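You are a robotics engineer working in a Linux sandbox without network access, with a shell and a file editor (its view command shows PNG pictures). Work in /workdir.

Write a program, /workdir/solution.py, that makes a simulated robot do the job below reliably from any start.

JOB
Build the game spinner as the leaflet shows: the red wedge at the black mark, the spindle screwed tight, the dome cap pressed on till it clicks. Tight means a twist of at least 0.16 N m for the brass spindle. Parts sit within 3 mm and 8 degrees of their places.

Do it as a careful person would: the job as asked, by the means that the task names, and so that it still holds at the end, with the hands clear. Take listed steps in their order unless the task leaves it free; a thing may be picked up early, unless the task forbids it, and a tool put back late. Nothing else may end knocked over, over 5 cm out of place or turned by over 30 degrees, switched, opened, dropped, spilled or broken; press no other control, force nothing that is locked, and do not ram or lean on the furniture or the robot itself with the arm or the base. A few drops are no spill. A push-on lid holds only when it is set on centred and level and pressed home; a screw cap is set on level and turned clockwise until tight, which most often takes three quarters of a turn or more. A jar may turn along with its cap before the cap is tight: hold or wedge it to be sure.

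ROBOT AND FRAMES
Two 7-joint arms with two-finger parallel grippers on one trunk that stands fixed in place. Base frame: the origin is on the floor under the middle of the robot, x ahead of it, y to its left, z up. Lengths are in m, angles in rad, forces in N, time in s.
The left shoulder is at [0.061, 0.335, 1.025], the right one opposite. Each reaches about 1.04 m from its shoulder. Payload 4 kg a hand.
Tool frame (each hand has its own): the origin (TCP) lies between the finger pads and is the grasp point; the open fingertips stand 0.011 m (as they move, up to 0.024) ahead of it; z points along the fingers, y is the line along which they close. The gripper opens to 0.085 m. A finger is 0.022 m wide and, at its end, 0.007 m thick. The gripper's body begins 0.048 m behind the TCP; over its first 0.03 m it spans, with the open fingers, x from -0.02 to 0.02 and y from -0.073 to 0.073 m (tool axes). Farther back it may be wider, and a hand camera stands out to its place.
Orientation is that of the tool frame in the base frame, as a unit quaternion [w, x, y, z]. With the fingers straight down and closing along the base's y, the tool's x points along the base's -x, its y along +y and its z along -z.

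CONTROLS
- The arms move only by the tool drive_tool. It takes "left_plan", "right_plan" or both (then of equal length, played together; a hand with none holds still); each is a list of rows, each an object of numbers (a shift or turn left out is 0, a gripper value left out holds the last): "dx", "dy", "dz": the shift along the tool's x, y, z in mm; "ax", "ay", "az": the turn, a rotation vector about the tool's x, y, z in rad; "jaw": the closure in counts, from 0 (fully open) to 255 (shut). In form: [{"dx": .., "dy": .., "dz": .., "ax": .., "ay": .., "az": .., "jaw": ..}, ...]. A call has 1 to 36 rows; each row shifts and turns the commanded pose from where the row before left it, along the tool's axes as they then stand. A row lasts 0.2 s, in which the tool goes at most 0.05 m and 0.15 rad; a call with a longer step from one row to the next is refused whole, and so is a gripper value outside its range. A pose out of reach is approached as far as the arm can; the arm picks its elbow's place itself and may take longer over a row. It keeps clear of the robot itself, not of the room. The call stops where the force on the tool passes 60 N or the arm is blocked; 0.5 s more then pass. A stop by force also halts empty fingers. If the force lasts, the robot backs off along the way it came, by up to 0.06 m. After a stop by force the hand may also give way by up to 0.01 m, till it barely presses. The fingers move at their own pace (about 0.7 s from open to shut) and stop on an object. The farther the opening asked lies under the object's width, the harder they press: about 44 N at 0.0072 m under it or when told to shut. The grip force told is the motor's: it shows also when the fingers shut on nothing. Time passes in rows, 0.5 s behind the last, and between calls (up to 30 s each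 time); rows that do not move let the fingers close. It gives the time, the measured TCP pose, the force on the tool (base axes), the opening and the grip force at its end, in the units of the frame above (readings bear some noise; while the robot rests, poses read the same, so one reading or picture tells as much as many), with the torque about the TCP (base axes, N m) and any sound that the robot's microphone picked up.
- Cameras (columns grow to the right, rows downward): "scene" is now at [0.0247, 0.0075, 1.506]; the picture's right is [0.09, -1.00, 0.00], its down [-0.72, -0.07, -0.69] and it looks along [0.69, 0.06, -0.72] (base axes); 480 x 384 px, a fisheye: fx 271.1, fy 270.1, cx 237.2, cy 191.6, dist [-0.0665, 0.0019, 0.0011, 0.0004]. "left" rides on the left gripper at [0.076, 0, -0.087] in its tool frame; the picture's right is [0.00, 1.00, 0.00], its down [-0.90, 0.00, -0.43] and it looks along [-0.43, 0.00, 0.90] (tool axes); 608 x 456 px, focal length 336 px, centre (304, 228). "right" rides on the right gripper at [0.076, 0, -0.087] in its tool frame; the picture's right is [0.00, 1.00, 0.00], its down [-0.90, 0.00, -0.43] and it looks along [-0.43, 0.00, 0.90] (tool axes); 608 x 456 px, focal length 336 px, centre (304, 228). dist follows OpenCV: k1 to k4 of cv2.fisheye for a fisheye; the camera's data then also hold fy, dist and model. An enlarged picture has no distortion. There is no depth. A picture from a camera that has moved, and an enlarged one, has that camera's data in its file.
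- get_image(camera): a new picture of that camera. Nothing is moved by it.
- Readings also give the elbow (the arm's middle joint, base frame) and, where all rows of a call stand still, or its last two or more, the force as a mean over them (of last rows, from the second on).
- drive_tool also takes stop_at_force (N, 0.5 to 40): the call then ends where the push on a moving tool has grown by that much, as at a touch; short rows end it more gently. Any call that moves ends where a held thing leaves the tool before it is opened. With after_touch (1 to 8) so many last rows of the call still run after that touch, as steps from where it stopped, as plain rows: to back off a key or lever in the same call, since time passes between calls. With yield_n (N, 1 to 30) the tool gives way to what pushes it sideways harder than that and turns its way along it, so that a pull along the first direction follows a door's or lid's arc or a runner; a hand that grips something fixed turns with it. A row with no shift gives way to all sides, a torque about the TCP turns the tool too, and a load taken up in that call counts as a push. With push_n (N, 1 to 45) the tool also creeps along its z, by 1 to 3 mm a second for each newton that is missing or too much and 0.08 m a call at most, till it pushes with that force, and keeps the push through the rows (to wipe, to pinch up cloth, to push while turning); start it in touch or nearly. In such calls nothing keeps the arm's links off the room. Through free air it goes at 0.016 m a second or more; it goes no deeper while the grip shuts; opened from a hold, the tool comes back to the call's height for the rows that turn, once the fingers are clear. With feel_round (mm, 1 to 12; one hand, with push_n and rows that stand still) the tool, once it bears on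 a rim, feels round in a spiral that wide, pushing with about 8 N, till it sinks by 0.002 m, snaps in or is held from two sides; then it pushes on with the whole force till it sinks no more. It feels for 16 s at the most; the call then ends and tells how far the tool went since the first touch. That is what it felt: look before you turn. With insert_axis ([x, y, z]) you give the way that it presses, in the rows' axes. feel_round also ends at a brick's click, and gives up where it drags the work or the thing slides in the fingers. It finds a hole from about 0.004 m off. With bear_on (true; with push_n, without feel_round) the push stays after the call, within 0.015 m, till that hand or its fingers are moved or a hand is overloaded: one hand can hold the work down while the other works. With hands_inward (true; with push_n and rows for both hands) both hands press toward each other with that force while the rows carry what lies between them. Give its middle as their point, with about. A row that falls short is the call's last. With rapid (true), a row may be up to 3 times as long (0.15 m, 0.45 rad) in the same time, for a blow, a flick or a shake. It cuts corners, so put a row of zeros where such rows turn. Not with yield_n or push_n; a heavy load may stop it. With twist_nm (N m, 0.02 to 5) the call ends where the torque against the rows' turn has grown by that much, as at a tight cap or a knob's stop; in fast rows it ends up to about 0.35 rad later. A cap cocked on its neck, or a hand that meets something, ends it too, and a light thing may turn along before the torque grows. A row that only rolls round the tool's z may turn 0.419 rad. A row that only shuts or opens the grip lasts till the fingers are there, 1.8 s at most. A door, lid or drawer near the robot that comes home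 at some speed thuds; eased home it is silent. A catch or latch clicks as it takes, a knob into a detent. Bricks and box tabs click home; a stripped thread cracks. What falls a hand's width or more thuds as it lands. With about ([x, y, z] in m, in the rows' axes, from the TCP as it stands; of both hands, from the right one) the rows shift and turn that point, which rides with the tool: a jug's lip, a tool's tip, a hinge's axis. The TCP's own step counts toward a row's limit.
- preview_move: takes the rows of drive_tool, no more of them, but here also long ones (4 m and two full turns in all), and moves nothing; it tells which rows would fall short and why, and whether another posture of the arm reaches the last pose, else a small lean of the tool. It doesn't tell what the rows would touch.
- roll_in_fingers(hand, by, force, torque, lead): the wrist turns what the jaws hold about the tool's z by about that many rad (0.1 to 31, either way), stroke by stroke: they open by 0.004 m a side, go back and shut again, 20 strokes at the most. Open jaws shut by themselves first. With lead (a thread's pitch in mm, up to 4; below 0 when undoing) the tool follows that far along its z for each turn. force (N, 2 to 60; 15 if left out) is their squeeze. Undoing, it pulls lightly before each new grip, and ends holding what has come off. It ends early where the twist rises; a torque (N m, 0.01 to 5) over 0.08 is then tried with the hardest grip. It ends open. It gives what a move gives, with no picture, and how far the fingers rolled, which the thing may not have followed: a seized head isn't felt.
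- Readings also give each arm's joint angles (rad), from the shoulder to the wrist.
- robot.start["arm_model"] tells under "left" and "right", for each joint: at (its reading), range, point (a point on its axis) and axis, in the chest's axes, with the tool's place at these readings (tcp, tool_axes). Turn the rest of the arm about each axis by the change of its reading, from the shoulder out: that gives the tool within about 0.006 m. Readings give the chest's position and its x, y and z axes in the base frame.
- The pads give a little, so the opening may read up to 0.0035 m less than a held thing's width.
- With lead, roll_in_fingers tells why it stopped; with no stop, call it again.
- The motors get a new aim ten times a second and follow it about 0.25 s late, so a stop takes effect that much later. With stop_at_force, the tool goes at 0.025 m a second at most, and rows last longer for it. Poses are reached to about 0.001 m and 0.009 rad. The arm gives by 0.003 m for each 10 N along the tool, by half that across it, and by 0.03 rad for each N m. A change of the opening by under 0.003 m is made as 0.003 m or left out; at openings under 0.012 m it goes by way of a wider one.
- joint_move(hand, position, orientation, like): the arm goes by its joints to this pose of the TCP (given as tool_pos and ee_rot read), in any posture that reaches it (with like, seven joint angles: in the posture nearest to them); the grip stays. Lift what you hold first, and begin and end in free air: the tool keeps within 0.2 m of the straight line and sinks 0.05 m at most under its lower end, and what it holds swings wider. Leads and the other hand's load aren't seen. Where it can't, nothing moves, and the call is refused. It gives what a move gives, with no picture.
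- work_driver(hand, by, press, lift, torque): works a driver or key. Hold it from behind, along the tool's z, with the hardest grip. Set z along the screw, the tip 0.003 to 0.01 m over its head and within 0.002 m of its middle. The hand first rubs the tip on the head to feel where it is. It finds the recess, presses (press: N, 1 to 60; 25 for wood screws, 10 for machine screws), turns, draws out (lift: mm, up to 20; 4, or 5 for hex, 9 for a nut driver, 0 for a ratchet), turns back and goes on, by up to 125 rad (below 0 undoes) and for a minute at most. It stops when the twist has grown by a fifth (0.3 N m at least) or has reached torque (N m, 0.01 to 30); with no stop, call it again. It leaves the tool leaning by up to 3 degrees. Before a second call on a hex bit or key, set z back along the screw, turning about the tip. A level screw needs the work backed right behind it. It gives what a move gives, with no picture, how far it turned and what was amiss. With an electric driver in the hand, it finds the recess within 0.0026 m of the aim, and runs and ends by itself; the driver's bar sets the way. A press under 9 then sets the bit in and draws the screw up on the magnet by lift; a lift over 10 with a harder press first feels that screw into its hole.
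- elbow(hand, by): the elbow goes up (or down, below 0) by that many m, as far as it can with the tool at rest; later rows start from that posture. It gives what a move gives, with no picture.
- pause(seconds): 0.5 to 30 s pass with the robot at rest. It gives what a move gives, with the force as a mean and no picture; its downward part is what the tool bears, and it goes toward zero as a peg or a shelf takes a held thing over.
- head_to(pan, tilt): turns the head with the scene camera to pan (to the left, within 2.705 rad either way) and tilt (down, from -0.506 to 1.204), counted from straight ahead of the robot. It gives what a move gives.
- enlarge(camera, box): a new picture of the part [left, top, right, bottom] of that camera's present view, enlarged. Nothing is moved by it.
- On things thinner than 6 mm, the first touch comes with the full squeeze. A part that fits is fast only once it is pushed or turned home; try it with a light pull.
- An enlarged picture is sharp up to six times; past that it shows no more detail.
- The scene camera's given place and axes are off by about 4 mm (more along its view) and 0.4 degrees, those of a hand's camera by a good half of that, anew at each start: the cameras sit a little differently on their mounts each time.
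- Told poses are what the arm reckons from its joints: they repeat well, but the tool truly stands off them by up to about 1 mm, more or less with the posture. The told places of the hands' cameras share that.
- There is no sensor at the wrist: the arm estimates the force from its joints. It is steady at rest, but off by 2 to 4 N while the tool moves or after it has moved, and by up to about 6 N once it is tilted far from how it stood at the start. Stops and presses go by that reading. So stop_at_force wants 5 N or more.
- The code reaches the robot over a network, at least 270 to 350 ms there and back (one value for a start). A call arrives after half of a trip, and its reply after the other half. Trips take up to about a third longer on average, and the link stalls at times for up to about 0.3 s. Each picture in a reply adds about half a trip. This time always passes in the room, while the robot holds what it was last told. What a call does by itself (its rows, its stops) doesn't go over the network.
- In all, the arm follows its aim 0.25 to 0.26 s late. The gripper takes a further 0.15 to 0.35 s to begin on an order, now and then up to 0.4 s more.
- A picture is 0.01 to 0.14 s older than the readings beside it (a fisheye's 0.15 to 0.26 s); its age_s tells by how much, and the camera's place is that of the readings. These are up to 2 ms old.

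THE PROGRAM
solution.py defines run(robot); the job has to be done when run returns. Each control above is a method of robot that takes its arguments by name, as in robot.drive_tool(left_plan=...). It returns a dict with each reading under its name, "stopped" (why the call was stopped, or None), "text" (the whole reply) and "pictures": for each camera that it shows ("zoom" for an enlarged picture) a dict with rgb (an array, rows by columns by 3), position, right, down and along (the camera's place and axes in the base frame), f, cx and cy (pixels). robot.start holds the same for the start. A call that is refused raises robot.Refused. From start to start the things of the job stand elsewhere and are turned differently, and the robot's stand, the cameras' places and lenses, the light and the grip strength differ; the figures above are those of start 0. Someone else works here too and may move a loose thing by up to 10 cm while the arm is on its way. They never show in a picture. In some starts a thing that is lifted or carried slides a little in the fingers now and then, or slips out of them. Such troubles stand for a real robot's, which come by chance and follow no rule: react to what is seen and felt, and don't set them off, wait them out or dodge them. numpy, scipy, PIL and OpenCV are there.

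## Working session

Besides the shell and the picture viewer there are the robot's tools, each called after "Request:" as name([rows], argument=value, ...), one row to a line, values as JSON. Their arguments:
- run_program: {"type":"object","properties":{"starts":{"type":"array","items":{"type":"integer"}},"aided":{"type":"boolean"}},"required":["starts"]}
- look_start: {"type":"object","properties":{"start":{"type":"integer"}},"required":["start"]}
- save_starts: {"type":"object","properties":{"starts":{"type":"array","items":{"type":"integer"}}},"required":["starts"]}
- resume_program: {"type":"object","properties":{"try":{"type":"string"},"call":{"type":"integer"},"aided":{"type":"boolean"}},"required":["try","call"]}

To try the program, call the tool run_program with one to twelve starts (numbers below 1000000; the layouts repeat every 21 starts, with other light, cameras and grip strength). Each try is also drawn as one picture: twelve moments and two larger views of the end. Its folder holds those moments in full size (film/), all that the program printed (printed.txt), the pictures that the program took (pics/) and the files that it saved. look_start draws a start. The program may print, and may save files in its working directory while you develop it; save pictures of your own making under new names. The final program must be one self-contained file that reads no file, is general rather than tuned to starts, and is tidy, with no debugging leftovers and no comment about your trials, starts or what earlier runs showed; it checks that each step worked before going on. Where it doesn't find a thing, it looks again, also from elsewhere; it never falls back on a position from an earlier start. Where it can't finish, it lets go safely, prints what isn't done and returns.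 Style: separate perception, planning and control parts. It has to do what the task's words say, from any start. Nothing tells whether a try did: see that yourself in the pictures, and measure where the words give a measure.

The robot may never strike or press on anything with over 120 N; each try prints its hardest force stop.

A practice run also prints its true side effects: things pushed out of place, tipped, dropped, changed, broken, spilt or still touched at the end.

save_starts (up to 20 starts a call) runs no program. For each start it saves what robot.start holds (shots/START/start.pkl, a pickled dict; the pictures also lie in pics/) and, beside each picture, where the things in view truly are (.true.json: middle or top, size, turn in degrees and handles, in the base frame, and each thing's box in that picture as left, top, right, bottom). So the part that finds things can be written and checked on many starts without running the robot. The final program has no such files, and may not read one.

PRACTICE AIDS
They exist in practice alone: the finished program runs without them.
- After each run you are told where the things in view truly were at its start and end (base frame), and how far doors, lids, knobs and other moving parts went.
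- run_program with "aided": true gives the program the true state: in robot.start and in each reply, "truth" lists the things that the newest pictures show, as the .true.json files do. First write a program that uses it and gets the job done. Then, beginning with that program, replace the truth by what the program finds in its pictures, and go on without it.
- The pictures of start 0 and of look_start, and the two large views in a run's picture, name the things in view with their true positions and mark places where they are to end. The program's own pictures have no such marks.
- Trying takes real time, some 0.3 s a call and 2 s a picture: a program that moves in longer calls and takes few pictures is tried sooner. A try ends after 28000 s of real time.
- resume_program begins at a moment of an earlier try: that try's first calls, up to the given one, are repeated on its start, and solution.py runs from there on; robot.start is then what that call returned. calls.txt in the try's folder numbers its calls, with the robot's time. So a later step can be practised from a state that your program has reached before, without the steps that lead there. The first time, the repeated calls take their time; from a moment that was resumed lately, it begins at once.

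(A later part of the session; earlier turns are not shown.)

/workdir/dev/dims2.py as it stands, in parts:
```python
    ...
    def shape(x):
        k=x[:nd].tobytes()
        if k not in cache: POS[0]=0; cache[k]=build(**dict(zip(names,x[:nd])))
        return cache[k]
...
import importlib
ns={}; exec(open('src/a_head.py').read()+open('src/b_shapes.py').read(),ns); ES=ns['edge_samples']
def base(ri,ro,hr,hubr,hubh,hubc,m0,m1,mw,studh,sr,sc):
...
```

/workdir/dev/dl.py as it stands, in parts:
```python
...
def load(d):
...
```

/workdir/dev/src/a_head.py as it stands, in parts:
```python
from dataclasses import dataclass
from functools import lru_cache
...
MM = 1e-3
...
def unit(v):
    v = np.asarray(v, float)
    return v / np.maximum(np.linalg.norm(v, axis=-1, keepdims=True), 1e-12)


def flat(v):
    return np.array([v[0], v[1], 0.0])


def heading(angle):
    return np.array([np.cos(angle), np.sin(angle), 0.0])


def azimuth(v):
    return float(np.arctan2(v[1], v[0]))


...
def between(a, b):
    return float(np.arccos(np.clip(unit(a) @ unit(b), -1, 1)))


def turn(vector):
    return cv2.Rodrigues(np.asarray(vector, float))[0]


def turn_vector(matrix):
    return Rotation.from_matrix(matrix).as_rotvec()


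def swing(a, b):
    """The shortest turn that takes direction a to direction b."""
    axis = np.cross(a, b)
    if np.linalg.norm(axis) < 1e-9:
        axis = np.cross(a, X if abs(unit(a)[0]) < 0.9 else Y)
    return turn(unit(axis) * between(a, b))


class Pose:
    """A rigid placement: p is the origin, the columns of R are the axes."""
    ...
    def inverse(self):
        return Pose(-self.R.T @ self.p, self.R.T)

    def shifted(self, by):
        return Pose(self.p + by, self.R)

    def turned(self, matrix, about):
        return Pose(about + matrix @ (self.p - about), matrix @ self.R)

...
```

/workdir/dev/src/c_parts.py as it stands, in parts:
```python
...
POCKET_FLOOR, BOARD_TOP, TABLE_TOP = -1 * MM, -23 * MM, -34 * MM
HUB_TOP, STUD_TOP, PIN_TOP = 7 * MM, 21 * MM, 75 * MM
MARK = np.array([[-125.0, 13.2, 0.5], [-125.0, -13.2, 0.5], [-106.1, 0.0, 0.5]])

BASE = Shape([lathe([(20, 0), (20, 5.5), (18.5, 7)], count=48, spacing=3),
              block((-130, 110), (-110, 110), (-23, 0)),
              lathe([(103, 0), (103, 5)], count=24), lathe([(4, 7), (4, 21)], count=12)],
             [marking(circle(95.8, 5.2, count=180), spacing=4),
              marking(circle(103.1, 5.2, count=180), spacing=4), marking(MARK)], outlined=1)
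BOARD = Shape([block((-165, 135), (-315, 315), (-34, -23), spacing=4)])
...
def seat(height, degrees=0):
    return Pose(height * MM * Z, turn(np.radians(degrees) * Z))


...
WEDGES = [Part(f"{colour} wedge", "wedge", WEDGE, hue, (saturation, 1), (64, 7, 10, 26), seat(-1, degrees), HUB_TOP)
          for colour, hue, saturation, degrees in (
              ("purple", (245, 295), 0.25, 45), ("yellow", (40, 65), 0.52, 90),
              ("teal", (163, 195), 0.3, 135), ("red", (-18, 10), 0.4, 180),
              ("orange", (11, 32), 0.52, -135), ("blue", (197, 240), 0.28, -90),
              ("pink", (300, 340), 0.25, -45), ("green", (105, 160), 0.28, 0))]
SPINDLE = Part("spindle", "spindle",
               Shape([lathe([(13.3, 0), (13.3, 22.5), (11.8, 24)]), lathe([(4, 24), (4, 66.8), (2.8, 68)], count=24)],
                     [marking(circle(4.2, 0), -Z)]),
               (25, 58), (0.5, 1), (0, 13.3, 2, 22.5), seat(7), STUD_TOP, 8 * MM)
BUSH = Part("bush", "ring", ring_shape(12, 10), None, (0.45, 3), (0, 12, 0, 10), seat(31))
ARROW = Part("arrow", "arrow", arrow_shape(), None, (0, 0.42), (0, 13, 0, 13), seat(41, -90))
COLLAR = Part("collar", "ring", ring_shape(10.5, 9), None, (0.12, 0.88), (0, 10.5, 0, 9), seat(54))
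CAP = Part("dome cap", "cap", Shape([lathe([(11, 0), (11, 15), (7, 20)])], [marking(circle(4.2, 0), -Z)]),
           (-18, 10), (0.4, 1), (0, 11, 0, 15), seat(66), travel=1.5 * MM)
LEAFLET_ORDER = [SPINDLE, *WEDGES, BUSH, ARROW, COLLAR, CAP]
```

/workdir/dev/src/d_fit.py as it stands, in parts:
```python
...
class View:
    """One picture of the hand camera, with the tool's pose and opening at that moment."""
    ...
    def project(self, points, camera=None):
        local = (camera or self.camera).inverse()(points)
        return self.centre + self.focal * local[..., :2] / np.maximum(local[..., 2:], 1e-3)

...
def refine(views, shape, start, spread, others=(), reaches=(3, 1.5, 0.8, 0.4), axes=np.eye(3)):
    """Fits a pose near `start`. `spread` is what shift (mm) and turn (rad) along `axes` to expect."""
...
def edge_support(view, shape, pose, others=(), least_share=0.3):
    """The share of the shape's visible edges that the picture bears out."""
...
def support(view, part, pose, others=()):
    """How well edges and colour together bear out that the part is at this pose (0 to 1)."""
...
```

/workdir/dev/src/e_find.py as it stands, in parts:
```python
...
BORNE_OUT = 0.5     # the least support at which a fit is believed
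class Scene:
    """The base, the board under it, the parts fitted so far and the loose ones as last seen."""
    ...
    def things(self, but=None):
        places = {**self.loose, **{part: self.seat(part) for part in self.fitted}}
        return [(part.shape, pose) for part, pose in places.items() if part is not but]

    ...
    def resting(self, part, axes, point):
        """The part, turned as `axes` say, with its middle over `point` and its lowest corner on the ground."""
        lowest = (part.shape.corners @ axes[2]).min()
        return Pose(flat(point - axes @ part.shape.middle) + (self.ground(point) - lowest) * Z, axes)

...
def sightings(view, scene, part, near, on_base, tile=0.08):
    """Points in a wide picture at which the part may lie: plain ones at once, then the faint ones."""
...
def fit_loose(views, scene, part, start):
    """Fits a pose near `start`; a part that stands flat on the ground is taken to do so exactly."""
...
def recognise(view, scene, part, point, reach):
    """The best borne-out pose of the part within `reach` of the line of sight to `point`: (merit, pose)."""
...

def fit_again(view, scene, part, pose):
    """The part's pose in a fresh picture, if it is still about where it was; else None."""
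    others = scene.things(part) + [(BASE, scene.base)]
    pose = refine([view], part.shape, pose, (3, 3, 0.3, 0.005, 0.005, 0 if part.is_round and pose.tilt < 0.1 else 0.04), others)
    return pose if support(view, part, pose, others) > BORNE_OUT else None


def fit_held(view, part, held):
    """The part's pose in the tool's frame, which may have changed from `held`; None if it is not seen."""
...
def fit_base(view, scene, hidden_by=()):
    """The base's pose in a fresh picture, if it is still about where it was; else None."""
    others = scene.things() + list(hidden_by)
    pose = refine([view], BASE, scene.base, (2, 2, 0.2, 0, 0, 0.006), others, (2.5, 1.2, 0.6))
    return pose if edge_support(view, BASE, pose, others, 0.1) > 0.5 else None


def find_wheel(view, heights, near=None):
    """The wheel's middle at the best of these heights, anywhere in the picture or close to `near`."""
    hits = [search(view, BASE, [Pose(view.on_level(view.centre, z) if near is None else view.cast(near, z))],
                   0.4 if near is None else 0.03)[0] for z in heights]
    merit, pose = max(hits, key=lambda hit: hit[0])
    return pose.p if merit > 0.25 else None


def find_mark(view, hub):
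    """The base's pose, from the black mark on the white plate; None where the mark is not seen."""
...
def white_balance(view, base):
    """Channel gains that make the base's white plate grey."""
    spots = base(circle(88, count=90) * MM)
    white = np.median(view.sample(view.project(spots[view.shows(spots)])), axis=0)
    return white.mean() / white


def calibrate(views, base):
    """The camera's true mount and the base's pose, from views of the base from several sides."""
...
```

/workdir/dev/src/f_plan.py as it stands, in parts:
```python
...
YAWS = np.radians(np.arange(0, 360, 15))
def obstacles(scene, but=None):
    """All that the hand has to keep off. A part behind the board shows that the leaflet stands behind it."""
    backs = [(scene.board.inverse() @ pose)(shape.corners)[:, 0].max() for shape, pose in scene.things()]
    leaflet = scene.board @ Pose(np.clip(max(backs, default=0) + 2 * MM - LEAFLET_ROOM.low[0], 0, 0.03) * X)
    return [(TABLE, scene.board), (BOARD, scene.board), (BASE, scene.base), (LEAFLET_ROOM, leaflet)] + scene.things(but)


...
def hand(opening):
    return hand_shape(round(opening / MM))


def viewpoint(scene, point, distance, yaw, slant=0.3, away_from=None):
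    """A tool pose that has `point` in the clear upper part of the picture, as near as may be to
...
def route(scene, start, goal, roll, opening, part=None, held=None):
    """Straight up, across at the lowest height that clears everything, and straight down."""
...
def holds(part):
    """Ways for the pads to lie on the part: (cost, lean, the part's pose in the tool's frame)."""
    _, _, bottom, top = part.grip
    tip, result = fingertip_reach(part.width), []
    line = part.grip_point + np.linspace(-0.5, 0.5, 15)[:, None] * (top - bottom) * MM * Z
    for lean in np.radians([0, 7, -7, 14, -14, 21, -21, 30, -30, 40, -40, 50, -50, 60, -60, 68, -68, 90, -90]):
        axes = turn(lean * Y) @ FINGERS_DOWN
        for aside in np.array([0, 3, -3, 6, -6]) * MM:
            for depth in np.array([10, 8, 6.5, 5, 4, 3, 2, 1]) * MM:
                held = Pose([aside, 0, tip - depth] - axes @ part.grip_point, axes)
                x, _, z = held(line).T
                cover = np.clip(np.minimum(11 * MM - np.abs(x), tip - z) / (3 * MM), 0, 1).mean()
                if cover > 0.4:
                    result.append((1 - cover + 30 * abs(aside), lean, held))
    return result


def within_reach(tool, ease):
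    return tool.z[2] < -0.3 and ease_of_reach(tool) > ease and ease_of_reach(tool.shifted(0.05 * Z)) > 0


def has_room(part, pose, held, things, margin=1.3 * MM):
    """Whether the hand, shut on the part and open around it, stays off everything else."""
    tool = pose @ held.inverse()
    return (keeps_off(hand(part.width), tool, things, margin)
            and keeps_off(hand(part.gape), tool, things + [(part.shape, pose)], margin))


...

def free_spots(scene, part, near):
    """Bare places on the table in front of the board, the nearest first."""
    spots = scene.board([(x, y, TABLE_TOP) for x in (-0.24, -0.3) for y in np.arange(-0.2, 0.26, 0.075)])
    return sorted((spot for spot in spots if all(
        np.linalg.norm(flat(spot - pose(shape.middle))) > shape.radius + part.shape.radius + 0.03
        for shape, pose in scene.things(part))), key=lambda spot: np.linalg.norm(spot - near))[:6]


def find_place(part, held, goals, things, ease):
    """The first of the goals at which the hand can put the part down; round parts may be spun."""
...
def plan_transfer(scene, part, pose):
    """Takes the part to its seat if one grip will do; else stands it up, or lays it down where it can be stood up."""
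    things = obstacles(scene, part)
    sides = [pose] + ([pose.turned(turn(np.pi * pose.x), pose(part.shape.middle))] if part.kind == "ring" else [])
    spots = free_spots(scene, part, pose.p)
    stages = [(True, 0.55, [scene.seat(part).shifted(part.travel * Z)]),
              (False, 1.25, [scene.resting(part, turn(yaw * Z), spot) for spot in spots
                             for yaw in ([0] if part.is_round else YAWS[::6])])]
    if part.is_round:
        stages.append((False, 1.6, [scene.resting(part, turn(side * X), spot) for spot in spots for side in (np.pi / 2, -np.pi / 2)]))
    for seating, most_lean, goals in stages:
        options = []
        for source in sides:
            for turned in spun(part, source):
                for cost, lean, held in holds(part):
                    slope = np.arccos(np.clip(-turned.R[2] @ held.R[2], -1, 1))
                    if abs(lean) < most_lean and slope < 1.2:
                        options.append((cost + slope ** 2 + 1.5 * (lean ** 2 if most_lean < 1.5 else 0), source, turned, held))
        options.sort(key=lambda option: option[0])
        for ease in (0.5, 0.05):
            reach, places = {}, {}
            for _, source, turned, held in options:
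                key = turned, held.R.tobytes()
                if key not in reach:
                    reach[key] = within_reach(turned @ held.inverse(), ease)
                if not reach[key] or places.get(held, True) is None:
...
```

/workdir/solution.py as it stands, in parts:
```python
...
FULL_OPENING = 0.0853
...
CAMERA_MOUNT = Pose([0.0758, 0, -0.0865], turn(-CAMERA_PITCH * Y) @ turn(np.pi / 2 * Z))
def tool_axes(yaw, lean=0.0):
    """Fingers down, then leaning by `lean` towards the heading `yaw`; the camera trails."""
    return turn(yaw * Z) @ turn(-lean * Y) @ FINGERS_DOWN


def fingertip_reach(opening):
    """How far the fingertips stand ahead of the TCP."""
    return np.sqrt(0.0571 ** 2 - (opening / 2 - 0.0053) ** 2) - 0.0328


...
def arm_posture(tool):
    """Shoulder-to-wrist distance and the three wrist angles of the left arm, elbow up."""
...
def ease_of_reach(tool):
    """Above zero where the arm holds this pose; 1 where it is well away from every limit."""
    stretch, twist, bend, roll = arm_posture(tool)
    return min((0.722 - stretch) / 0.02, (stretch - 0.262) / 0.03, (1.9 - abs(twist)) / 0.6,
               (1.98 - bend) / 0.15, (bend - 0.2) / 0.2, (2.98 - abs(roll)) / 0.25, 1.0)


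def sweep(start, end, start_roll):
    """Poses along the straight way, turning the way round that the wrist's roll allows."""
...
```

```bash
cd /workdir/dev; python3 - <<'EOF'
s=open('src/f_plan.py').read()
s=s.replace("for lean in np.radians([0, 7, -7, 14, -14, 21, -21, 30, -30, 40, -40, 50, -50, 60, -60, 68, -68, 90, -90]):","for lean in np.radians(np.unique(np.outer([1, -1], [0, 7, 14, 21, 30, 38, 45, 52, 60, 68, 90, 135]))):")
s=s.replace("np.array([0, 3, -3, 6, -6]) * MM","np.array([0, 3, -3, 5.5, -5.5, 8, -8]) * MM").replace("[10, 8, 6.5, 5, 4, 3, 2, 1]","[10, 8, 6.5, 5, 4, 3, 2, 1, 0]")
s=s.replace("/ (3 * MM), 0, 1).mean()","/ (2.5 * MM), 0, 1).mean()").replace("if cover > 0.4:","if cover > 0.35:")
s=s.replace("(True, 0.55,","(True, 0.95,").replace("(False, 1.6,","(False, 2.5,").replace("1.5 * (lean ** 2 if most_lean < 1.5 else 0)","(1.2 * lean ** 2 if most_lean < 1.5 else 0)").replace("slope < 1.2:","slope < 1.1:")
open('src/f_plan.py','w').write(s)
EOF
python3 t_plan2.py
cat > src/m_arm.py <<'EOF'


# --------------------------------------------------------------------------------------
# Control: the arm and its camera
# --------------------------------------------------------------------------------------

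class Arm:
    """Turns poses in the base frame into rows, and keeps track of the commanded pose that they add to."""

    def __init__(self, robot, side):
        self.robot, self.side, self.sounds = robot, side, ""
        self.read(robot.start)
        self.aim, self.gape = self.pose, FULL_OPENING

    def read(self, reply):
        w, x, y, z = reply[f"{self.side}_ee_rot"]
        self.pose = Pose(reply[f"{self.side}_tool_pos"], Rotation.from_quat([x, y, z, w]).as_matrix())
        self.opening = reply[f"{self.side}_opening"]
        self.roll = reply[f"{self.side}_joint angles"][6]
        self.sounds += str(reply.get("heard") or "")
        return reply["stopped"]

    def drive(self, poses, **options):
        """Runs through the poses. Gives the reason for a stop, or None."""
        jaw = int(np.clip(round((FULL_OPENING - self.gape) / (0.335 * MM)), 0, 255))
        for first in range(0, len(poses), 36):
            rows = []
            for pose in poses[first:first + 36]:
                step = self.aim.inverse() @ pose
                shift, twist = np.round(step.p / MM, 1), np.round(turn_vector(step.R), 3)
                rows.append(dict(zip(("dx", "dy", "dz", "ax", "ay", "az"), map(float, [*shift, *twist])), jaw=jaw))
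                self.aim = self.aim @ Pose(shift * MM, turn(twist))
            stopped = self.read(self.robot.drive_tool(**{f"{self.side}_plan": rows}, **options))
            self.follow_reading()
            if stopped:
                return stopped
        return None

    def follow_reading(self):
        """Draws the reckoned aim towards the reading: gently while it is within the arm's precision."""
        miss, twist = self.pose.p - self.aim.p, turn_vector(self.pose.R @ self.aim.R.T)
        self.aim = Pose(self.aim.p + miss - 0.85 * np.clip(miss, -0.7 * MM, 0.7 * MM),
                        turn(twist - 0.85 * np.clip(twist, -0.007, 0.007)) @ self.aim.R)

    def move(self, *goals, step=0.04, **options):
        """Straight from goal to goal, with a still row at each."""
        poses, roll = [self.aim], self.roll
        for goal in goals:
            poses += sweep(poses[-1], goal, step, roll) + [goal]
            roll = arm_posture(goal)[3]
        return self.drive(poses[1:], **options)

    def lower(self, goal, force=6):
        """Creeps to the goal. Gives True if it met something on the way."""
        return bool(self.drive(sweep(self.aim, goal, 2 * MM), stop_at_force=force))

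    def rise(self, by):
        return self.move(self.aim.shifted(by * Z), step=0.01)

    def open_to(self, gape):
        self.gape = gape
        return self.drive([self.aim])

    def line_up(self, goal, point):
        """Goes to the goal, then takes up the last half millimetre at `point` (tool frame) by leaning."""
        self.move(goal, step=0.01)
        for _ in range(3):
            miss = flat(goal(point) - self.pose(point))
            if np.linalg.norm(miss) < 0.25 * MM:
                break
            lever = self.pose(point) - self.pose.p
            if np.linalg.norm(miss) > 0.85 * MM or lever[2] > -0.01:
                self.move(self.aim.shifted(miss))
            else:
                self.move(Pose(self.pose.p, turn(np.cross(Z, miss) / lever[2]) @ self.pose.R))

    def push(self, force):
        self.drive([self.aim] * 8, push_n=force)

    def screw(self, torque):
        """Turns what is between the jaws down its thread. Gives True once the twist has reached `torque`."""
        stopped = self.read(self.robot.roll_in_fingers(hand=self.side, by=12, lead=THREAD_LEAD, torque=torque))
        self.aim, self.gape = self.pose, self.opening
        return "rose to the torque" in (stopped or "")


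class Camera:
    def __init__(self, robot, arm):
        self.robot, self.arm = robot, arm
        self.mount, self.balance = CAMERA_MOUNT, np.ones(3)
        self.first = self.view(robot.start["pictures"][arm.side])

    def view(self, picture):
        return View(picture, self.arm.opening, self.mount, self.balance)

    def wide(self):
        return self.view(self.robot.get_image(camera=self.arm.side)["pictures"][self.arm.side])

    def close_up(self, point, radius):
        """An enlarged picture that takes in `radius` around the point."""
        camera, size = self.arm.pose @ self.mount, self.first.size
        depth = max((point - camera.p) @ camera.z, 0.05)
        half = size / 2 * np.clip(2 * self.first.focal * radius / depth / size[1], 1 / 6, 1)
        middle = np.clip(self.first.project(point, camera), half, size - half)
        box = [int(round(value)) for value in (*(middle - half), *(middle + half))]
        return self.view(self.robot.enlarge(camera=self.arm.side, box=box)["pictures"]["zoom"])
EOF
cat > src/p_job.py <<'EOF'


# --------------------------------------------------------------------------------------
# Control: the job
# --------------------------------------------------------------------------------------

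class Setback(Exception):
    """A step went wrong in a way that a fresh look and another try may mend."""


class Unfinished(Exception):
    """The job cannot go on."""


class Job:
    def __init__(self, robot):
        self.robot = robot
        self.arm = Arm(robot, "left")
        self.camera = Camera(robot, self.arm)
        self.scene = None
        self.load = self.held = None    # the part in the fingers, and its pose in the tool's frame
        self.to_do = [f"fit the {part.name}" for part in LEAFLET_ORDER]

    # Moving

    def go(self, goal, gape=None):
        """Takes the hand, with what it holds, over everything on the table to the goal."""
        arm = self.arm
        for _ in range(2):
            first, last = route(self.scene, arm.aim, goal, arm.roll, max(arm.opening, gape or 0), self.load, self.held)
            stopped = arm.move(first, step=0.02) if first.p[2] > arm.aim.p[2] + MM else None
            arm.gape = arm.gape if gape is None else gape
            stopped = stopped or arm.move(*([last] if last.p[2] > goal.p[2] + MM else []), goal)
            self.check_load()
            if not stopped and np.linalg.norm(arm.pose.p - goal.p) < 0.01 and between(arm.pose.x, goal.x) < 0.1:
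                return
            arm.rise(0.03)
        raise Setback("the arm did not get to its goal")

    def check_load(self):
        if self.load and abs(self.arm.opening - self.load.width) > 4 * MM:
            self.scene.loose[self.load] = self.scene.resting(self.load, np.eye(3), self.arm.pose.p)
            self.load = None
            raise Setback("the part is not in the fingers")

    def look_at(self, point, distance, yaw=None, slant=0.3, away_from=None):
        yaw = azimuth(-self.arm.pose.x) if yaw is None else yaw
        goal = viewpoint(self.scene, point, distance, yaw, slant, away_from)
        if goal is None:
            raise Setback("there is no place to look from")
        self.go(goal)

    # Finding

    def park_other_arm(self):
        other = Arm(self.robot, "right")
        other.drive(sweep(other.aim, Pose([0.4, -0.3, 1.12], other.aim.R), 0.04))

    def find_base(self):
        """Looks for the wheel, from ever new places if need be, then for its mark from above."""
        view = self.camera.wide() if self.scene else self.camera.first
        for x, y in [(0.55, 0.35), (0.55, 0.1), (0.55, 0.6), (0.4, 0.35), (0.6, 0.35)]:
            hub = find_wheel(view, np.arange(0.7, 0.87, 0.012))
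            for yaw in () if hub is None else (-0.5, -1.6):
                goal = viewpoint(self.scene or Scene(Pose(hub)), hub, 0.3, yaw, 0.35)
                if goal and not self.arm.move(self.arm.aim.shifted(max(0, goal.p[2] - self.arm.aim.p[2]) * Z), goal):
                    view = self.camera.wide()
                    centre = find_wheel(view, hub[2] + np.arange(-16, 17, 4) * MM, hub)
                    base = None if centre is None else find_mark(view, centre)
                    if base:
                        return view, refine([view], BASE, base, (3, 3, 3, 0, 0, 0.03))
            self.arm.move(Pose([*self.arm.aim.p[:2], 1.08], self.arm.aim.R), Pose([x, y, 1.08], tool_axes(-0.4)))
            view = self.camera.wide()
        raise Unfinished("the spinner's base was not found")

    def set_up(self):
        """Finds the base, and calibrates the camera on it from five sides."""
        self.park_other_arm()
        view, base = self.find_base()
        self.scene = Scene(base)
        self.camera.balance = white_balance(view, base)
        views = []
        for yaw, slant in ((-0.5, 0.55), (-1.6, 0.25), (-3.1, 0.1), (-4.7, 0.4), (-5.8, 0.25)):
            self.look_at(base.p - 0.03 * heading(yaw), 0.25, yaw, slant)
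            views.append(self.camera.wide())
        self.camera.mount, base = calibrate(views, base)
        if np.median([edge_support(view, BASE, base) for view in views]) < 0.6:
            raise Setback("the views of the base do not agree")
        self.scene = Scene(base)
        self.scene.board = refine(views, BOARD, base, (8, 8, 0, 0, 0, 0.03), [(BASE, base)], (10, 6, 3, 1.5))

    def spot(self, parts, thorough):
        """Looks for the parts in a wide picture from here, and closer at each likely place. Gives those not found."""
        scene, view, missing = self.scene, self.camera.wide(), []
        for part in parts:
            near = scene.loose.get(part, scene.base).p
            for point in sightings(view, scene, part, near, thorough):
                merit, pose = recognise(self.camera.close_up(point, part.shape.radius + 0.025), scene, part, point, 0.015)
                if merit > BORNE_OUT:
                    scene.loose[part] = pose
                    break
            else:
                missing.append(part)
        return missing

    def survey(self, parts, thorough=False):
        """Looks over the board, the table before it and the strip behind it until the parts are found."""
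        stations = [(0, 0.21, 0.36, -5.9), (0, -0.21, 0.36, -5.9), (-0.29, -0.12, 0.4, -5.9), (-0.29, 0.17, 0.4, -5.9),
                    (0.14, 0, 0.28, -5.9), (-0.12, 0, 0.3, -4.7), (-0.42, -0.1, 0.34, -4.2), (-0.42, 0.2, 0.34, -3.1),
                    (0.14, 0.2, 0.28, -1.6), (0.14, -0.2, 0.28, -1.6), (0, 0, 0.3, -3.1), (-0.22, -0.2, 0.3, -1.6)]
        for x, y, distance, yaw in stations if thorough else stations[:6]:
            if parts:
                with suppress(Setback):
                    self.look_at(self.scene.board([x, y, BOARD_TOP]), distance, yaw, 0.25)
                    parts = self.spot(parts, thorough)
        return parts

    def measure(self, part):
        """The part's pose from close by, if it lies about where it was last seen; else None."""
        scene, point = self.scene, self.scene.loose[part](part.shape.middle)
        self.look_at(point, 0.22)
        first = self.camera.close_up(point, part.shape.radius + 0.025)
        merit, pose = max(fit_loose([first], scene, part, scene.loose[part]),
                          recognise(first, scene, part, point, 0.02), key=lambda fit: fit[0])
        if merit > BORNE_OUT and pose.tilt > 1e-3:
            point = pose(part.shape.middle)
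            self.look_at(point, 0.22, azimuth(-self.arm.pose.x), 0.3, first.camera.p)
            second = self.camera.close_up(point, part.shape.radius + 0.025)
            merit, pose = fit_pair(first, second, scene, part, pose)
        return pose if merit > BORNE_OUT else None

    def locate(self, part):
        """The loose part's exact pose: where it was, else close by, else anywhere on the table."""
        pose = self.measure(part) if part in self.scene.loose else None
        if pose is None and part in self.scene.loose:
            self.look_at(self.scene.loose[part].p, 0.34, slant=0.2)
            pose = None if self.spot([part], True) else self.measure(part)
        if pose is None:
            self.scene.loose.pop(part, None)
            pose = None if self.survey([part], True) else self.measure(part)
        if pose is None:
            raise Setback(f"the {part.name} was not found")
        self.scene.loose[part] = pose
        return pose

    def update_base(self, view):
        hidden_by = [(self.load.shape, view.tool @ self.held)] if self.load else []
        base = fit_base(view, self.scene, hidden_by)
        if base is None:
            _, base = self.find_base()
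        self.scene.base = base

    def is_seated(self, part):
        """Looks from where the hand is whether the part sits in its place."""
        scene = self.scene
        self.update_base(self.camera.wide())
        seat_pose = scene.seat(part).shifted(0 if part in scene.fitted else part.travel * Z)
        view = self.camera.close_up(seat_pose(part.shape.middle), part.shape.radius + 0.012)
        merit, pose = fit_seated(view, scene, part, seat_pose)
        if merit > BORNE_OUT and part not in scene.fitted:
            scene.loose[part] = pose
        return merit > BORNE_OUT and sits(part, pose, seat_pose)

    # Handling

    def pick(self, part, transfer):
        arm, scene = self.arm, self.scene
        tool = transfer.source @ transfer.held.inverse()
        lift = transfer.source(part.shape.corners)[:, 2].max() - tool(hand(part.gape).corners)[:, 2].min() + 0.014
        self.go(tool.shifted(lift * Z), part.gape)
        view = self.camera.close_up(transfer.source(part.shape.middle), part.shape.radius + 0.012)
        source = fit_again(view, scene, part, transfer.source)
        if source is None:
            raise Setback("the part is no longer where it was")
        scene.loose[part] = source
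        tool = source @ transfer.held.inverse()
        arm.move(tool.shifted(lift * Z))
        if arm.lower(tool, 8) and arm.pose.p[2] > tool.p[2] + 1.5 * MM:
            arm.rise(lift)
            raise Setback("the fingers met something on their way down")
        self.load, self.held = part, centred(part, arm.pose.inverse() @ source)
        arm.open_to(0)
        if abs(arm.opening - part.width) > 3 * MM:
            self.load = None
            arm.open_to(part.gape)
            raise Setback("the fingers did not close on the part")
        arm.rise(0.015)
        self.check_load()

    def measure_held(self):
        part = self.load
        view = self.camera.close_up((self.arm.pose @ self.held)(part.shape.middle), part.shape.radius + 0.01)
        held = fit_held(view, part, self.held)
        self.held = held or self.held
        return held is not None

    def release(self):
        part, self.load = self.load, None
        self.scene.loose[part] = self.arm.pose @ self.held
        self.arm.open_to(part.gape)
        tips = self.arm.pose(hand(part.gape).corners)[:, 2].min()
        self.arm.rise(max(0.02, self.scene.loose[part](part.shape.corners)[:, 2].max() - tips + 0.015))

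    def insert(self, goal):
        """Lines the held part up over its seat by sight and lowers it. Gives True if it went all the way."""
        arm, scene, part = self.arm, self.scene, self.load
        above = (part.entry - part.seat.p[2] - part.travel + 6 * MM) * Z
        self.go((goal @ self.held.inverse()).shifted(above + 4 * MM * Z))
        for attempt in range(4):
            if not self.measure_held():
                return False
            self.update_base(self.camera.wide())
            goal = nearest_turn(part, scene.seat(part).shifted(part.travel * Z), goal)
            tool = goal @ self.held.inverse()
            if not (within_reach(tool, 0) and has_room(part, goal, self.held, obstacles(scene, part), 0.3 * MM)):
                return False
            if np.linalg.norm(flat(tool.p - arm.pose.p)) > 0.01 or between(tool.z, arm.pose.z) > 0.1:
                self.go(tool.shifted(above + 4 * MM * Z))
                continue
            arm.line_up(tool.shifted(above), self.held(flat(part.grip_point)))
            arm.lower(arm.aim.shifted(-above - 3 * MM * Z), 6 + 3 * attempt)
            self.check_load()
            if arm.pose.p[2] < tool.p[2] + 1.8 * MM:
                return True
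            arm.rise(tool.p[2] + above[2] + 4 * MM - arm.pose.p[2])
            self.check_load()
        return False

    def set_down(self, goal=None):
        """Puts the held part on the table, at the goal or upright at a free spot."""
        arm, scene, part = self.arm, self.scene, self.load
        if goal is None:
            now = arm.pose @ self.held
            goals = [scene.resting(part, axes, spot) for tilt in (swing(now.z, Z), np.eye(3))
                     for spot in free_spots(scene, part, now.p) for axes in [turn(yaw * Z) @ tilt @ now.R for yaw in YAWS[::6]]]
            goal = find_place(part, self.held, goals, obstacles(scene, part)[1:], 0.05) or goals[0]
        self.go((goal @ self.held.inverse()).shifted(0.015 * Z))
        self.measure_held()
        tool = goal @ self.held.inverse()
        arm.move(tool.shifted(0.012 * Z))
        arm.lower(tool.shifted(-0.01 * Z))
        self.release()

    def fit(self, part):
        """Brings the part to its seat, starting afresh from wherever a setback leaves it."""
        problem = None
        for _ in range(8):
            try:
                if self.load:
                    self.set_down()
                pose = self.locate(part)
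                if not sits(part, pose, self.scene.seat(part).shifted(part.travel * Z)):
                    transfer = plan_transfer(self.scene, part, pose)
                    if transfer is None:
                        raise Setback("the fingers cannot get at it")
                    self.pick(part, transfer)
                    if not transfer.seating:
                        self.set_down(transfer.goal)
                        continue
                    if not self.insert(transfer.goal):
                        raise Setback("it did not go into its place")
                    self.release()
                if self.is_seated(part):
                    del self.scene.loose[part]
                    self.scene.fitted.append(part)
                    return
            except Setback as setback:
                problem = setback
        raise Unfinished(f"the {part.name} could not be fitted: {problem}")

    def over_the_pin(self, height):
        """The upright tool pose on the spindle's axis that is easiest to reach."""
        return max((Pose(self.scene.base(height * Z), tool_axes(yaw)) for yaw in YAWS), key=lambda tool: (
            round(ease_of_reach(tool), 1), -abs(arm_posture(tool)[3] - self.arm.roll)))

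    def tighten_spindle(self):
        arm = self.arm
        tool = self.over_the_pin(SPINDLE.seat.p[2] + SPINDLE.travel + 0.03)
        self.go(tool.shifted(0.075 * Z), SPINDLE.gape)
        self.update_base(self.camera.wide())
        tool = Pose(self.scene.base.p + (tool.p - self.scene.base.p)[2] * Z, tool.R)
        arm.move(tool.shifted(0.075 * Z), tool.shifted(0.03 * Z))
        arm.lower(tool, 8)
        in_a_row = 0
        for _ in range(9):
            in_a_row = in_a_row + 1 if arm.screw(TIGHTENING_TORQUE) else 0
            if in_a_row == 2:
                break
        arm.rise(0.06)
        if in_a_row < 2 or not self.is_seated(SPINDLE):
            raise Unfinished("the spindle did not screw down tight")

    def press_cap(self):
        arm, top = self.arm, CAP.seat.p[2] + CAP.travel + CAP.shape.high[2]
        for force in (20, 32, 45):
            if "snap" in arm.sounds:
                return
            tool = self.over_the_pin(top + fingertip_reach(0))
            self.go(tool.shifted(0.02 * Z), 0)
            arm.line_up(tool.shifted(5 * MM * Z), fingertip_reach(0) * Z)
            arm.lower(arm.aim.shifted(-9 * MM * Z))
            arm.push(force)
            arm.rise(0.02)
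        if "snap" not in arm.sounds:
            raise Unfinished("the dome cap did not click")

    def build(self):
        self.set_up()
        self.survey([*WEDGES, ARROW, SPINDLE, CAP, BUSH, COLLAR])
        for part in LEAFLET_ORDER:
            self.arm.sounds = ""
            self.fit(part)
            if part is SPINDLE:
                self.tighten_spindle()
            if part is CAP:
                self.press_cap()
            self.to_do.pop(0)

    def withdraw(self):
        if self.load:
            with suppress(Setback):
                self.set_down()
        self.arm.gape = FULL_OPENING
        self.arm.rise(max(0.02, 1.0 - self.arm.pose.p[2]))


def run(robot):
    job = Job(robot)
    try:
        job.build()
    except (Unfinished, Setback, robot.Refused) as problem:
        print(f"Stopped: {problem}. Not done: {', '.join(job.to_do)}.")
    job.withdraw()
EOF
python3 - <<'EOF'
s=open('src/a_head.py').read()
s=s.replace("from dataclasses import","from contextlib import suppress\nfrom dataclasses import")
open('src/a_head.py','w').write(s)
s=open('src/c_parts.py').read()
s=s.replace("MARK = np","THREAD_LEAD, TIGHTENING_TORQUE = 1.3, 0.27\nMARK = np")
open('src/c_parts.py','w').write(s)
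s=open('src/e_find.py').read()
s=s.replace('''def fit_again(''','''def fit_pair(first, second, scene, part, pose):
    """Fits two views together, from the likeliest depths along the first one's line of sight."""
    sight = unit(pose(part.shape.middle) - first.camera.p)
    others = scene.things(part) + [(BASE, scene.base)]
    starts = [pose.shifted(depth * sight) for depth in np.arange(-20, 21, 4) * MM]
    starts = [refine([second], part.shape, start, (1, 1, 1, 0, 0, 0), others, (1.5, 0.6)) for start in starts]
    starts = sorted(starts, key=lambda start: -support(second, part, start, others))[:2]
    starts.append(recognise(second, scene, part, pose(part.shape.middle), 0.015)[1] or pose)
    return max((fit_loose([first, second], scene, part, start) for start in starts), key=lambda fit: fit[0])


def fit_seated(view, scene, part, seat_pose):
    """Fits the part at or near its seat: (merit, pose)."""
    others = scene.things(part) + [(BASE, scene.base)]
    spread = (0.4, 0.4, 3, 0.02, 0.02, 0) if part.is_round else (1, 1, 2, 0.04, 0.04, 0.05)
    pose = refine([view], part.shape, seat_pose, spread, others)
    return support(view, part, pose, others), pose


def sits(part, pose, seat_pose):
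    """Whether the pose is well within what the job allows around the seat."""
    miss = pose(part.shape.middle) - seat_pose(part.shape.middle)
    tilt = min(pose.tilt, np.pi - pose.tilt) if part.kind == "ring" else pose.tilt
    return np.linalg.norm(miss) < 1.8 * MM and tilt < 0.05 and (part.is_round or between(pose.x, seat_pose.x) < 0.07)


def fit_again(''')
open('src/e_find.py','w').write(s)
s=open('src/f_plan.py').read()
s=s.replace('''def free_spots(''','''def nearest_turn(part, pose, like):
    """The pose, for a round part turned about its axis to be most like the other."""
    return Pose(pose.p, swing(like.z, pose.z) @ like.R) if part.is_round else pose


def centred(part, held):
    """Where the closing pads push the part: its grip midway between them and parallel to them."""
    held = held.turned(swing(held.z, held.z * [1, 0, 1]), held(part.grip_point))
    return held.shifted(-held(part.grip_point)[1] * Y)


def free_spots(''')
open('src/f_plan.py','w').write(s)
EOF
cat > devlog.py <<'EOF'


# ---- development harness ----
import pickle as _pk, traceback as _tb, time as _time
np.set_printoptions(precision=2, suppress=True, linewidth=200)
_ev = open('events.txt', 'w')
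def _f(x):
    if isinstance(x, Pose): return 'P(%s z%s y%.1f)' % ((x.p * 1e3).round(1), x.z.round(3), np.degrees(x.yaw))
    if isinstance(x, Part): return x.name
    if isinstance(x, Transfer): return 'T(src %s held %s goal %s %s)' % (_f(x.source), _f(x.held), _f(x.goal), x.seating)
    if isinstance(x, (tuple, list)): return '(' + ', '.join(map(_f, x)) + ')'
    if isinstance(x, np.ndarray): return str((x * 1e3).round(1))
    if isinstance(x, (float, np.floating)): return '%.3f' % x
    if isinstance(x, (View, Scene, Job, Arm)): return '.'
    return str(x)
def _say(s): _ev.write('%4d %s\n' % (REC.n, s)); _ev.flush()
def _pack(x):
    if isinstance(x, Pose): return ('Pose', x.p, x.R)
    if isinstance(x, Part): return ('Part', x.name)
    if isinstance(x, View): return ('View', x.n, x.opening, _pack(x.tool.inverse() @ x.camera), x.balance)
    if isinstance(x, Scene): return ('Scene', _pack(x.base), _pack(x.board), {p.name: _pack(q) for p, q in x.loose.items()}, [p.name for p in x.fitted])
    if isinstance(x, Transfer): return ('Transfer', _pack(x.source), _pack(x.held), _pack(x.goal), x.seating)
    if isinstance(x, (tuple, list)): return ('List', [_pack(y) for y in x])
    if isinstance(x, Shape): return None
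    return x
_depth = [0]
def _trace(name, show_args=True):
    fn = globals()[name]
    def wrapped(*a, **k):
        args = _pack(a); t = _time.process_time(); _depth[0] += 1
        try: r = fn(*a, **k)
        finally: _depth[0] -= 1
        if _depth[0] == 0:
            REC.log.append((REC.n, 'call', name, (args, _pack(r))))
            _say('    %s %s -> %s (%.1fs)' % (name, [x.name for x in a if isinstance(x, Part)], _f(r), _time.process_time() - t))
        return r
    globals()[name] = wrapped
def _method(cls, name):
    fn = getattr(cls, name)
    def wrapped(self, *a, **k):
        try: r = fn(self, *a, **k)
        except (Setback, Unfinished) as e:
            if not getattr(e, 'told', 0):
                e.told = 1; _say('!! %s: %s' % (name, e)); print('%d %s %s: %s' % (REC.n, CUR[0], name, e))
            raise
        arm = self if cls is Arm else self.arm
        _say('  %s %s -> %s tool %s open %.1f' % (name, [x.name for x in a if isinstance(x, Part)], _f(r), _f(arm.pose), arm.opening * 1e3))
        return r
    setattr(cls, name, wrapped)
for _n in ('calibrate', 'recognise', 'fit_loose', 'fit_pair', 'fit_again', 'fit_held', 'fit_base', 'fit_seated', 'plan_transfer', 'find_wheel', 'find_mark'): _trace(_n)
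for _n in ('go', 'look_at', 'spot', 'locate', 'pick', 'insert', 'set_down', 'is_seated', 'tighten_spindle', 'press_cap', 'set_up', 'check_load', 'find_base'):
    _method(Job, _n) if _n not in ('go', 'check_load', 'look_at') or 0 else None
for _n in ('lower', 'line_up', 'screw', 'push'): _method(Arm, _n)
CUR = ['-']
_fit = Job.fit
def _fit2(self, part): CUR[0] = part.name; _say('==== ' + part.name); return _fit(self, part)
Job.fit = _fit2
_vinit = View.__init__
def _vinit2(self, picture, opening, mount=CAMERA_MOUNT, balance=np.ones(3)):
    _vinit(self, picture, opening, mount, balance); self.n, self.opening, self.balance = REC.n, opening, balance
View.__init__ = _vinit2
class _Rec:
    def __init__(s, robot):
        s._r = robot; s.start = robot.start; s.Refused = robot.Refused; s.n = 0
        s.log = [(0, 'start', {}, s._strip(robot.start))]
    def _strip(s, r):
        r = {a: b for a, b in r.items() if a != 'text' and not a.startswith(('right', 'chest'))}
        r['pictures'] = {k: {a: b for a, b in v.items() if a != 'rgb'} for k, v in r.get('pictures', {}).items()}
        return r
    def __getattr__(s, name):
        def call(**k):
            s.n += 1
            r = getattr(s._r, name)(**k)
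            s.log.append((s.n, name, k, s._strip(r)))
            if r.get('heard'): _say('heard ' + str(r['heard']))
            if r.get('stopped') and 'as much as was asked' not in r['stopped']: _say('stopped: ' + r['stopped'][:150])
            return r
        return call
    def note(s, tag, data=None): s.log.append((s.n, 'note', tag, data))
_run = run
def run(robot):
    rec = _Rec(robot); globals()['REC'] = rec
    try: _run(rec)
    except Exception: print(_tb.format_exc())
    finally: _pk.dump(rec.log, open('log.pkl', 'wb')); print('cpu %.0f s' % _time.process_time())
EOF
cat > mk.sh <<'EOF'
#!/bin/bash
cd /workdir/dev; cat src/{a_head,b_shapes,c_parts,k_kin,d_fit,e_find,f_plan,m_arm,p_job}.py $1 > ../solution.py; python3 -m py_compile ../solution.py
EOF
chmod +x mk.sh; ./mk.sh devlog.py
```

```text
(0.3, 0.12) ['S38/52', 'S38/52', 'S40/52', 'L0/0', 'S40/52', 'S38/52', 'S38/52', 'S38/52'] 0.3
(0.32, 0.35) ['S38/52', 'S38/52', 'S38/52', 'U26/68', 'L15/15', 'U26/68', 'S38/52', 'S38/52'] 0.4
(0.42, 0.2) ['S38/52', 'S38/52', 'S38/52', 'U26/68', 'U26/68', 'S38/52', 'S38/52', 'S38/52'] 0.3
(0.5, 0.4) ['S38/52', 'S38/52', 'S38/52', 'S38/52', 'U26/68', 'S40/52', 'S38/52', 'S38/52'] 0.3
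(0.52, 0.1) ['S38/52', 'S38/52', 'S47/45', 'L15/15', 'L0/15', 'U26/68', 'S47/45', 'S38/52'] 0.6
(0.4, 0.6) ['S38/52', 'S38/52', 'S38/52', 'S38/52', 'S40/52', 'U26/68', 'S38/52', 'S38/52'] 0.3
[ 9.653  0.    24.779] [ 0.     0.    17.237]
collar L0/0 [ 8.     0.    16.063] 2.1
dome cap L45/45 [ 0.     0.    22.015] 2.5
dome cap S45/45 [ 3.     0.    19.015] 0.2
dome cap S52/38 [ 5.5    0.    16.015] 0.2
bush S61/30 [-5.5    0.    22.906] 3.0
bush S23/30 [ 0.     0.    22.906] 0.7
bush U21/60 [-8.     0.    21.906] 1.2
```

Request:
run_program(starts=[0])

```text
start 0: the program ran to its end; ended at 1072 s after 474 calls; force stops 0; side effects: none; picture: runs/014_start0/film.png
truly, at the start (base frame, m): spinner base middle [0.695, 0.37, 0.783], turned -90.0 degrees; red game wedge middle [0.687, 0.542, 0.774], turned -90.0 degrees; teal game wedge middle [0.792, 0.198, 0.774], turned -90.0 degrees; yellow game wedge middle [0.687, 0.102, 0.774], turned -90.0 degrees; purple game wedge middle [0.792, 0.638, 0.774], turned -90.0 degrees; green game wedge middle [0.792, 0.102, 0.774], turned -90.0 degrees; pink game wedge middle [0.687, 0.198, 0.774], turned -90.0 degrees; blue game wedge middle [0.792, 0.542, 0.774], turned -90.0 degrees; orange game wedge middle [0.687, 0.638, 0.774], turned -90.0 degrees; nylon bush middle [0.534, 0.342, 0.762], turned -178.0 degrees; spinner arrow middle [0.58, 0.592, 0.767], turned -90.0 degrees; top collar middle [0.485, 0.187, 0.754], turned 148.0 degrees; brass spindle middle [0.58, 0.22, 0.795], turned -90.0 degrees; dome cap middle [0.388, 0.279, 0.76], turned 130.0 degrees; spinner board middle [0.69, 0.37, 0.755], turned -90.0 degrees
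truly, at the end (base frame, m): spinner base middle [0.694, 0.37, 0.783], turned -90.0 degrees; red game wedge middle [0.647, 0.37, 0.796], turned 90.0 degrees; teal game wedge middle [0.663, 0.411, 0.796], turned 45.0 degrees; yellow game wedge middle [0.704, 0.428, 0.796], turned 0.0 degrees; purple game wedge middle [0.745, 0.411, 0.796], turned -45.0 degrees; green game wedge middle [0.762, 0.369, 0.796], turned -90.0 degrees; pink game wedge middle [0.745, 0.329, 0.796], turned -135.0 degrees; blue game wedge middle [0.704, 0.312, 0.796], turned 180.0 degrees; orange game wedge middle [0.662, 0.329, 0.796], turned 135.0 degrees; nylon bush middle [0.704, 0.37, 0.82], turned -95.0 degrees; spinner arrow middle [0.704, 0.37, 0.832], turned -90.0 degrees; brass spindle middle [0.704, 0.37, 0.825], turned -75.0 degrees; dome cap middle [0.388, 0.279, 0.76], turned 130.0 degrees; spinner board middle [0.69, 0.37, 0.755], turned -90.0 degrees; spinner leaflet middle [0.972, 0.398, 0.883], turned -87.0 degrees
144 red wedge insert: the part is not in the fingers
218 pink wedge pick: the part is no longer where it was
276 bush pick: the part is no longer where it was
297 bush locate: the bush was not found
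364 collar locate: the collar was not found
395 collar locate: the collar was not found
416 collar locate: the collar was not found
433 collar locate: the collar was not found
473 collar locate: the collar was not found
Stopped: the collar could not be fitted: the collar was not found. Not done: fit the collar, fit the dome cap.
cpu 115 s
```

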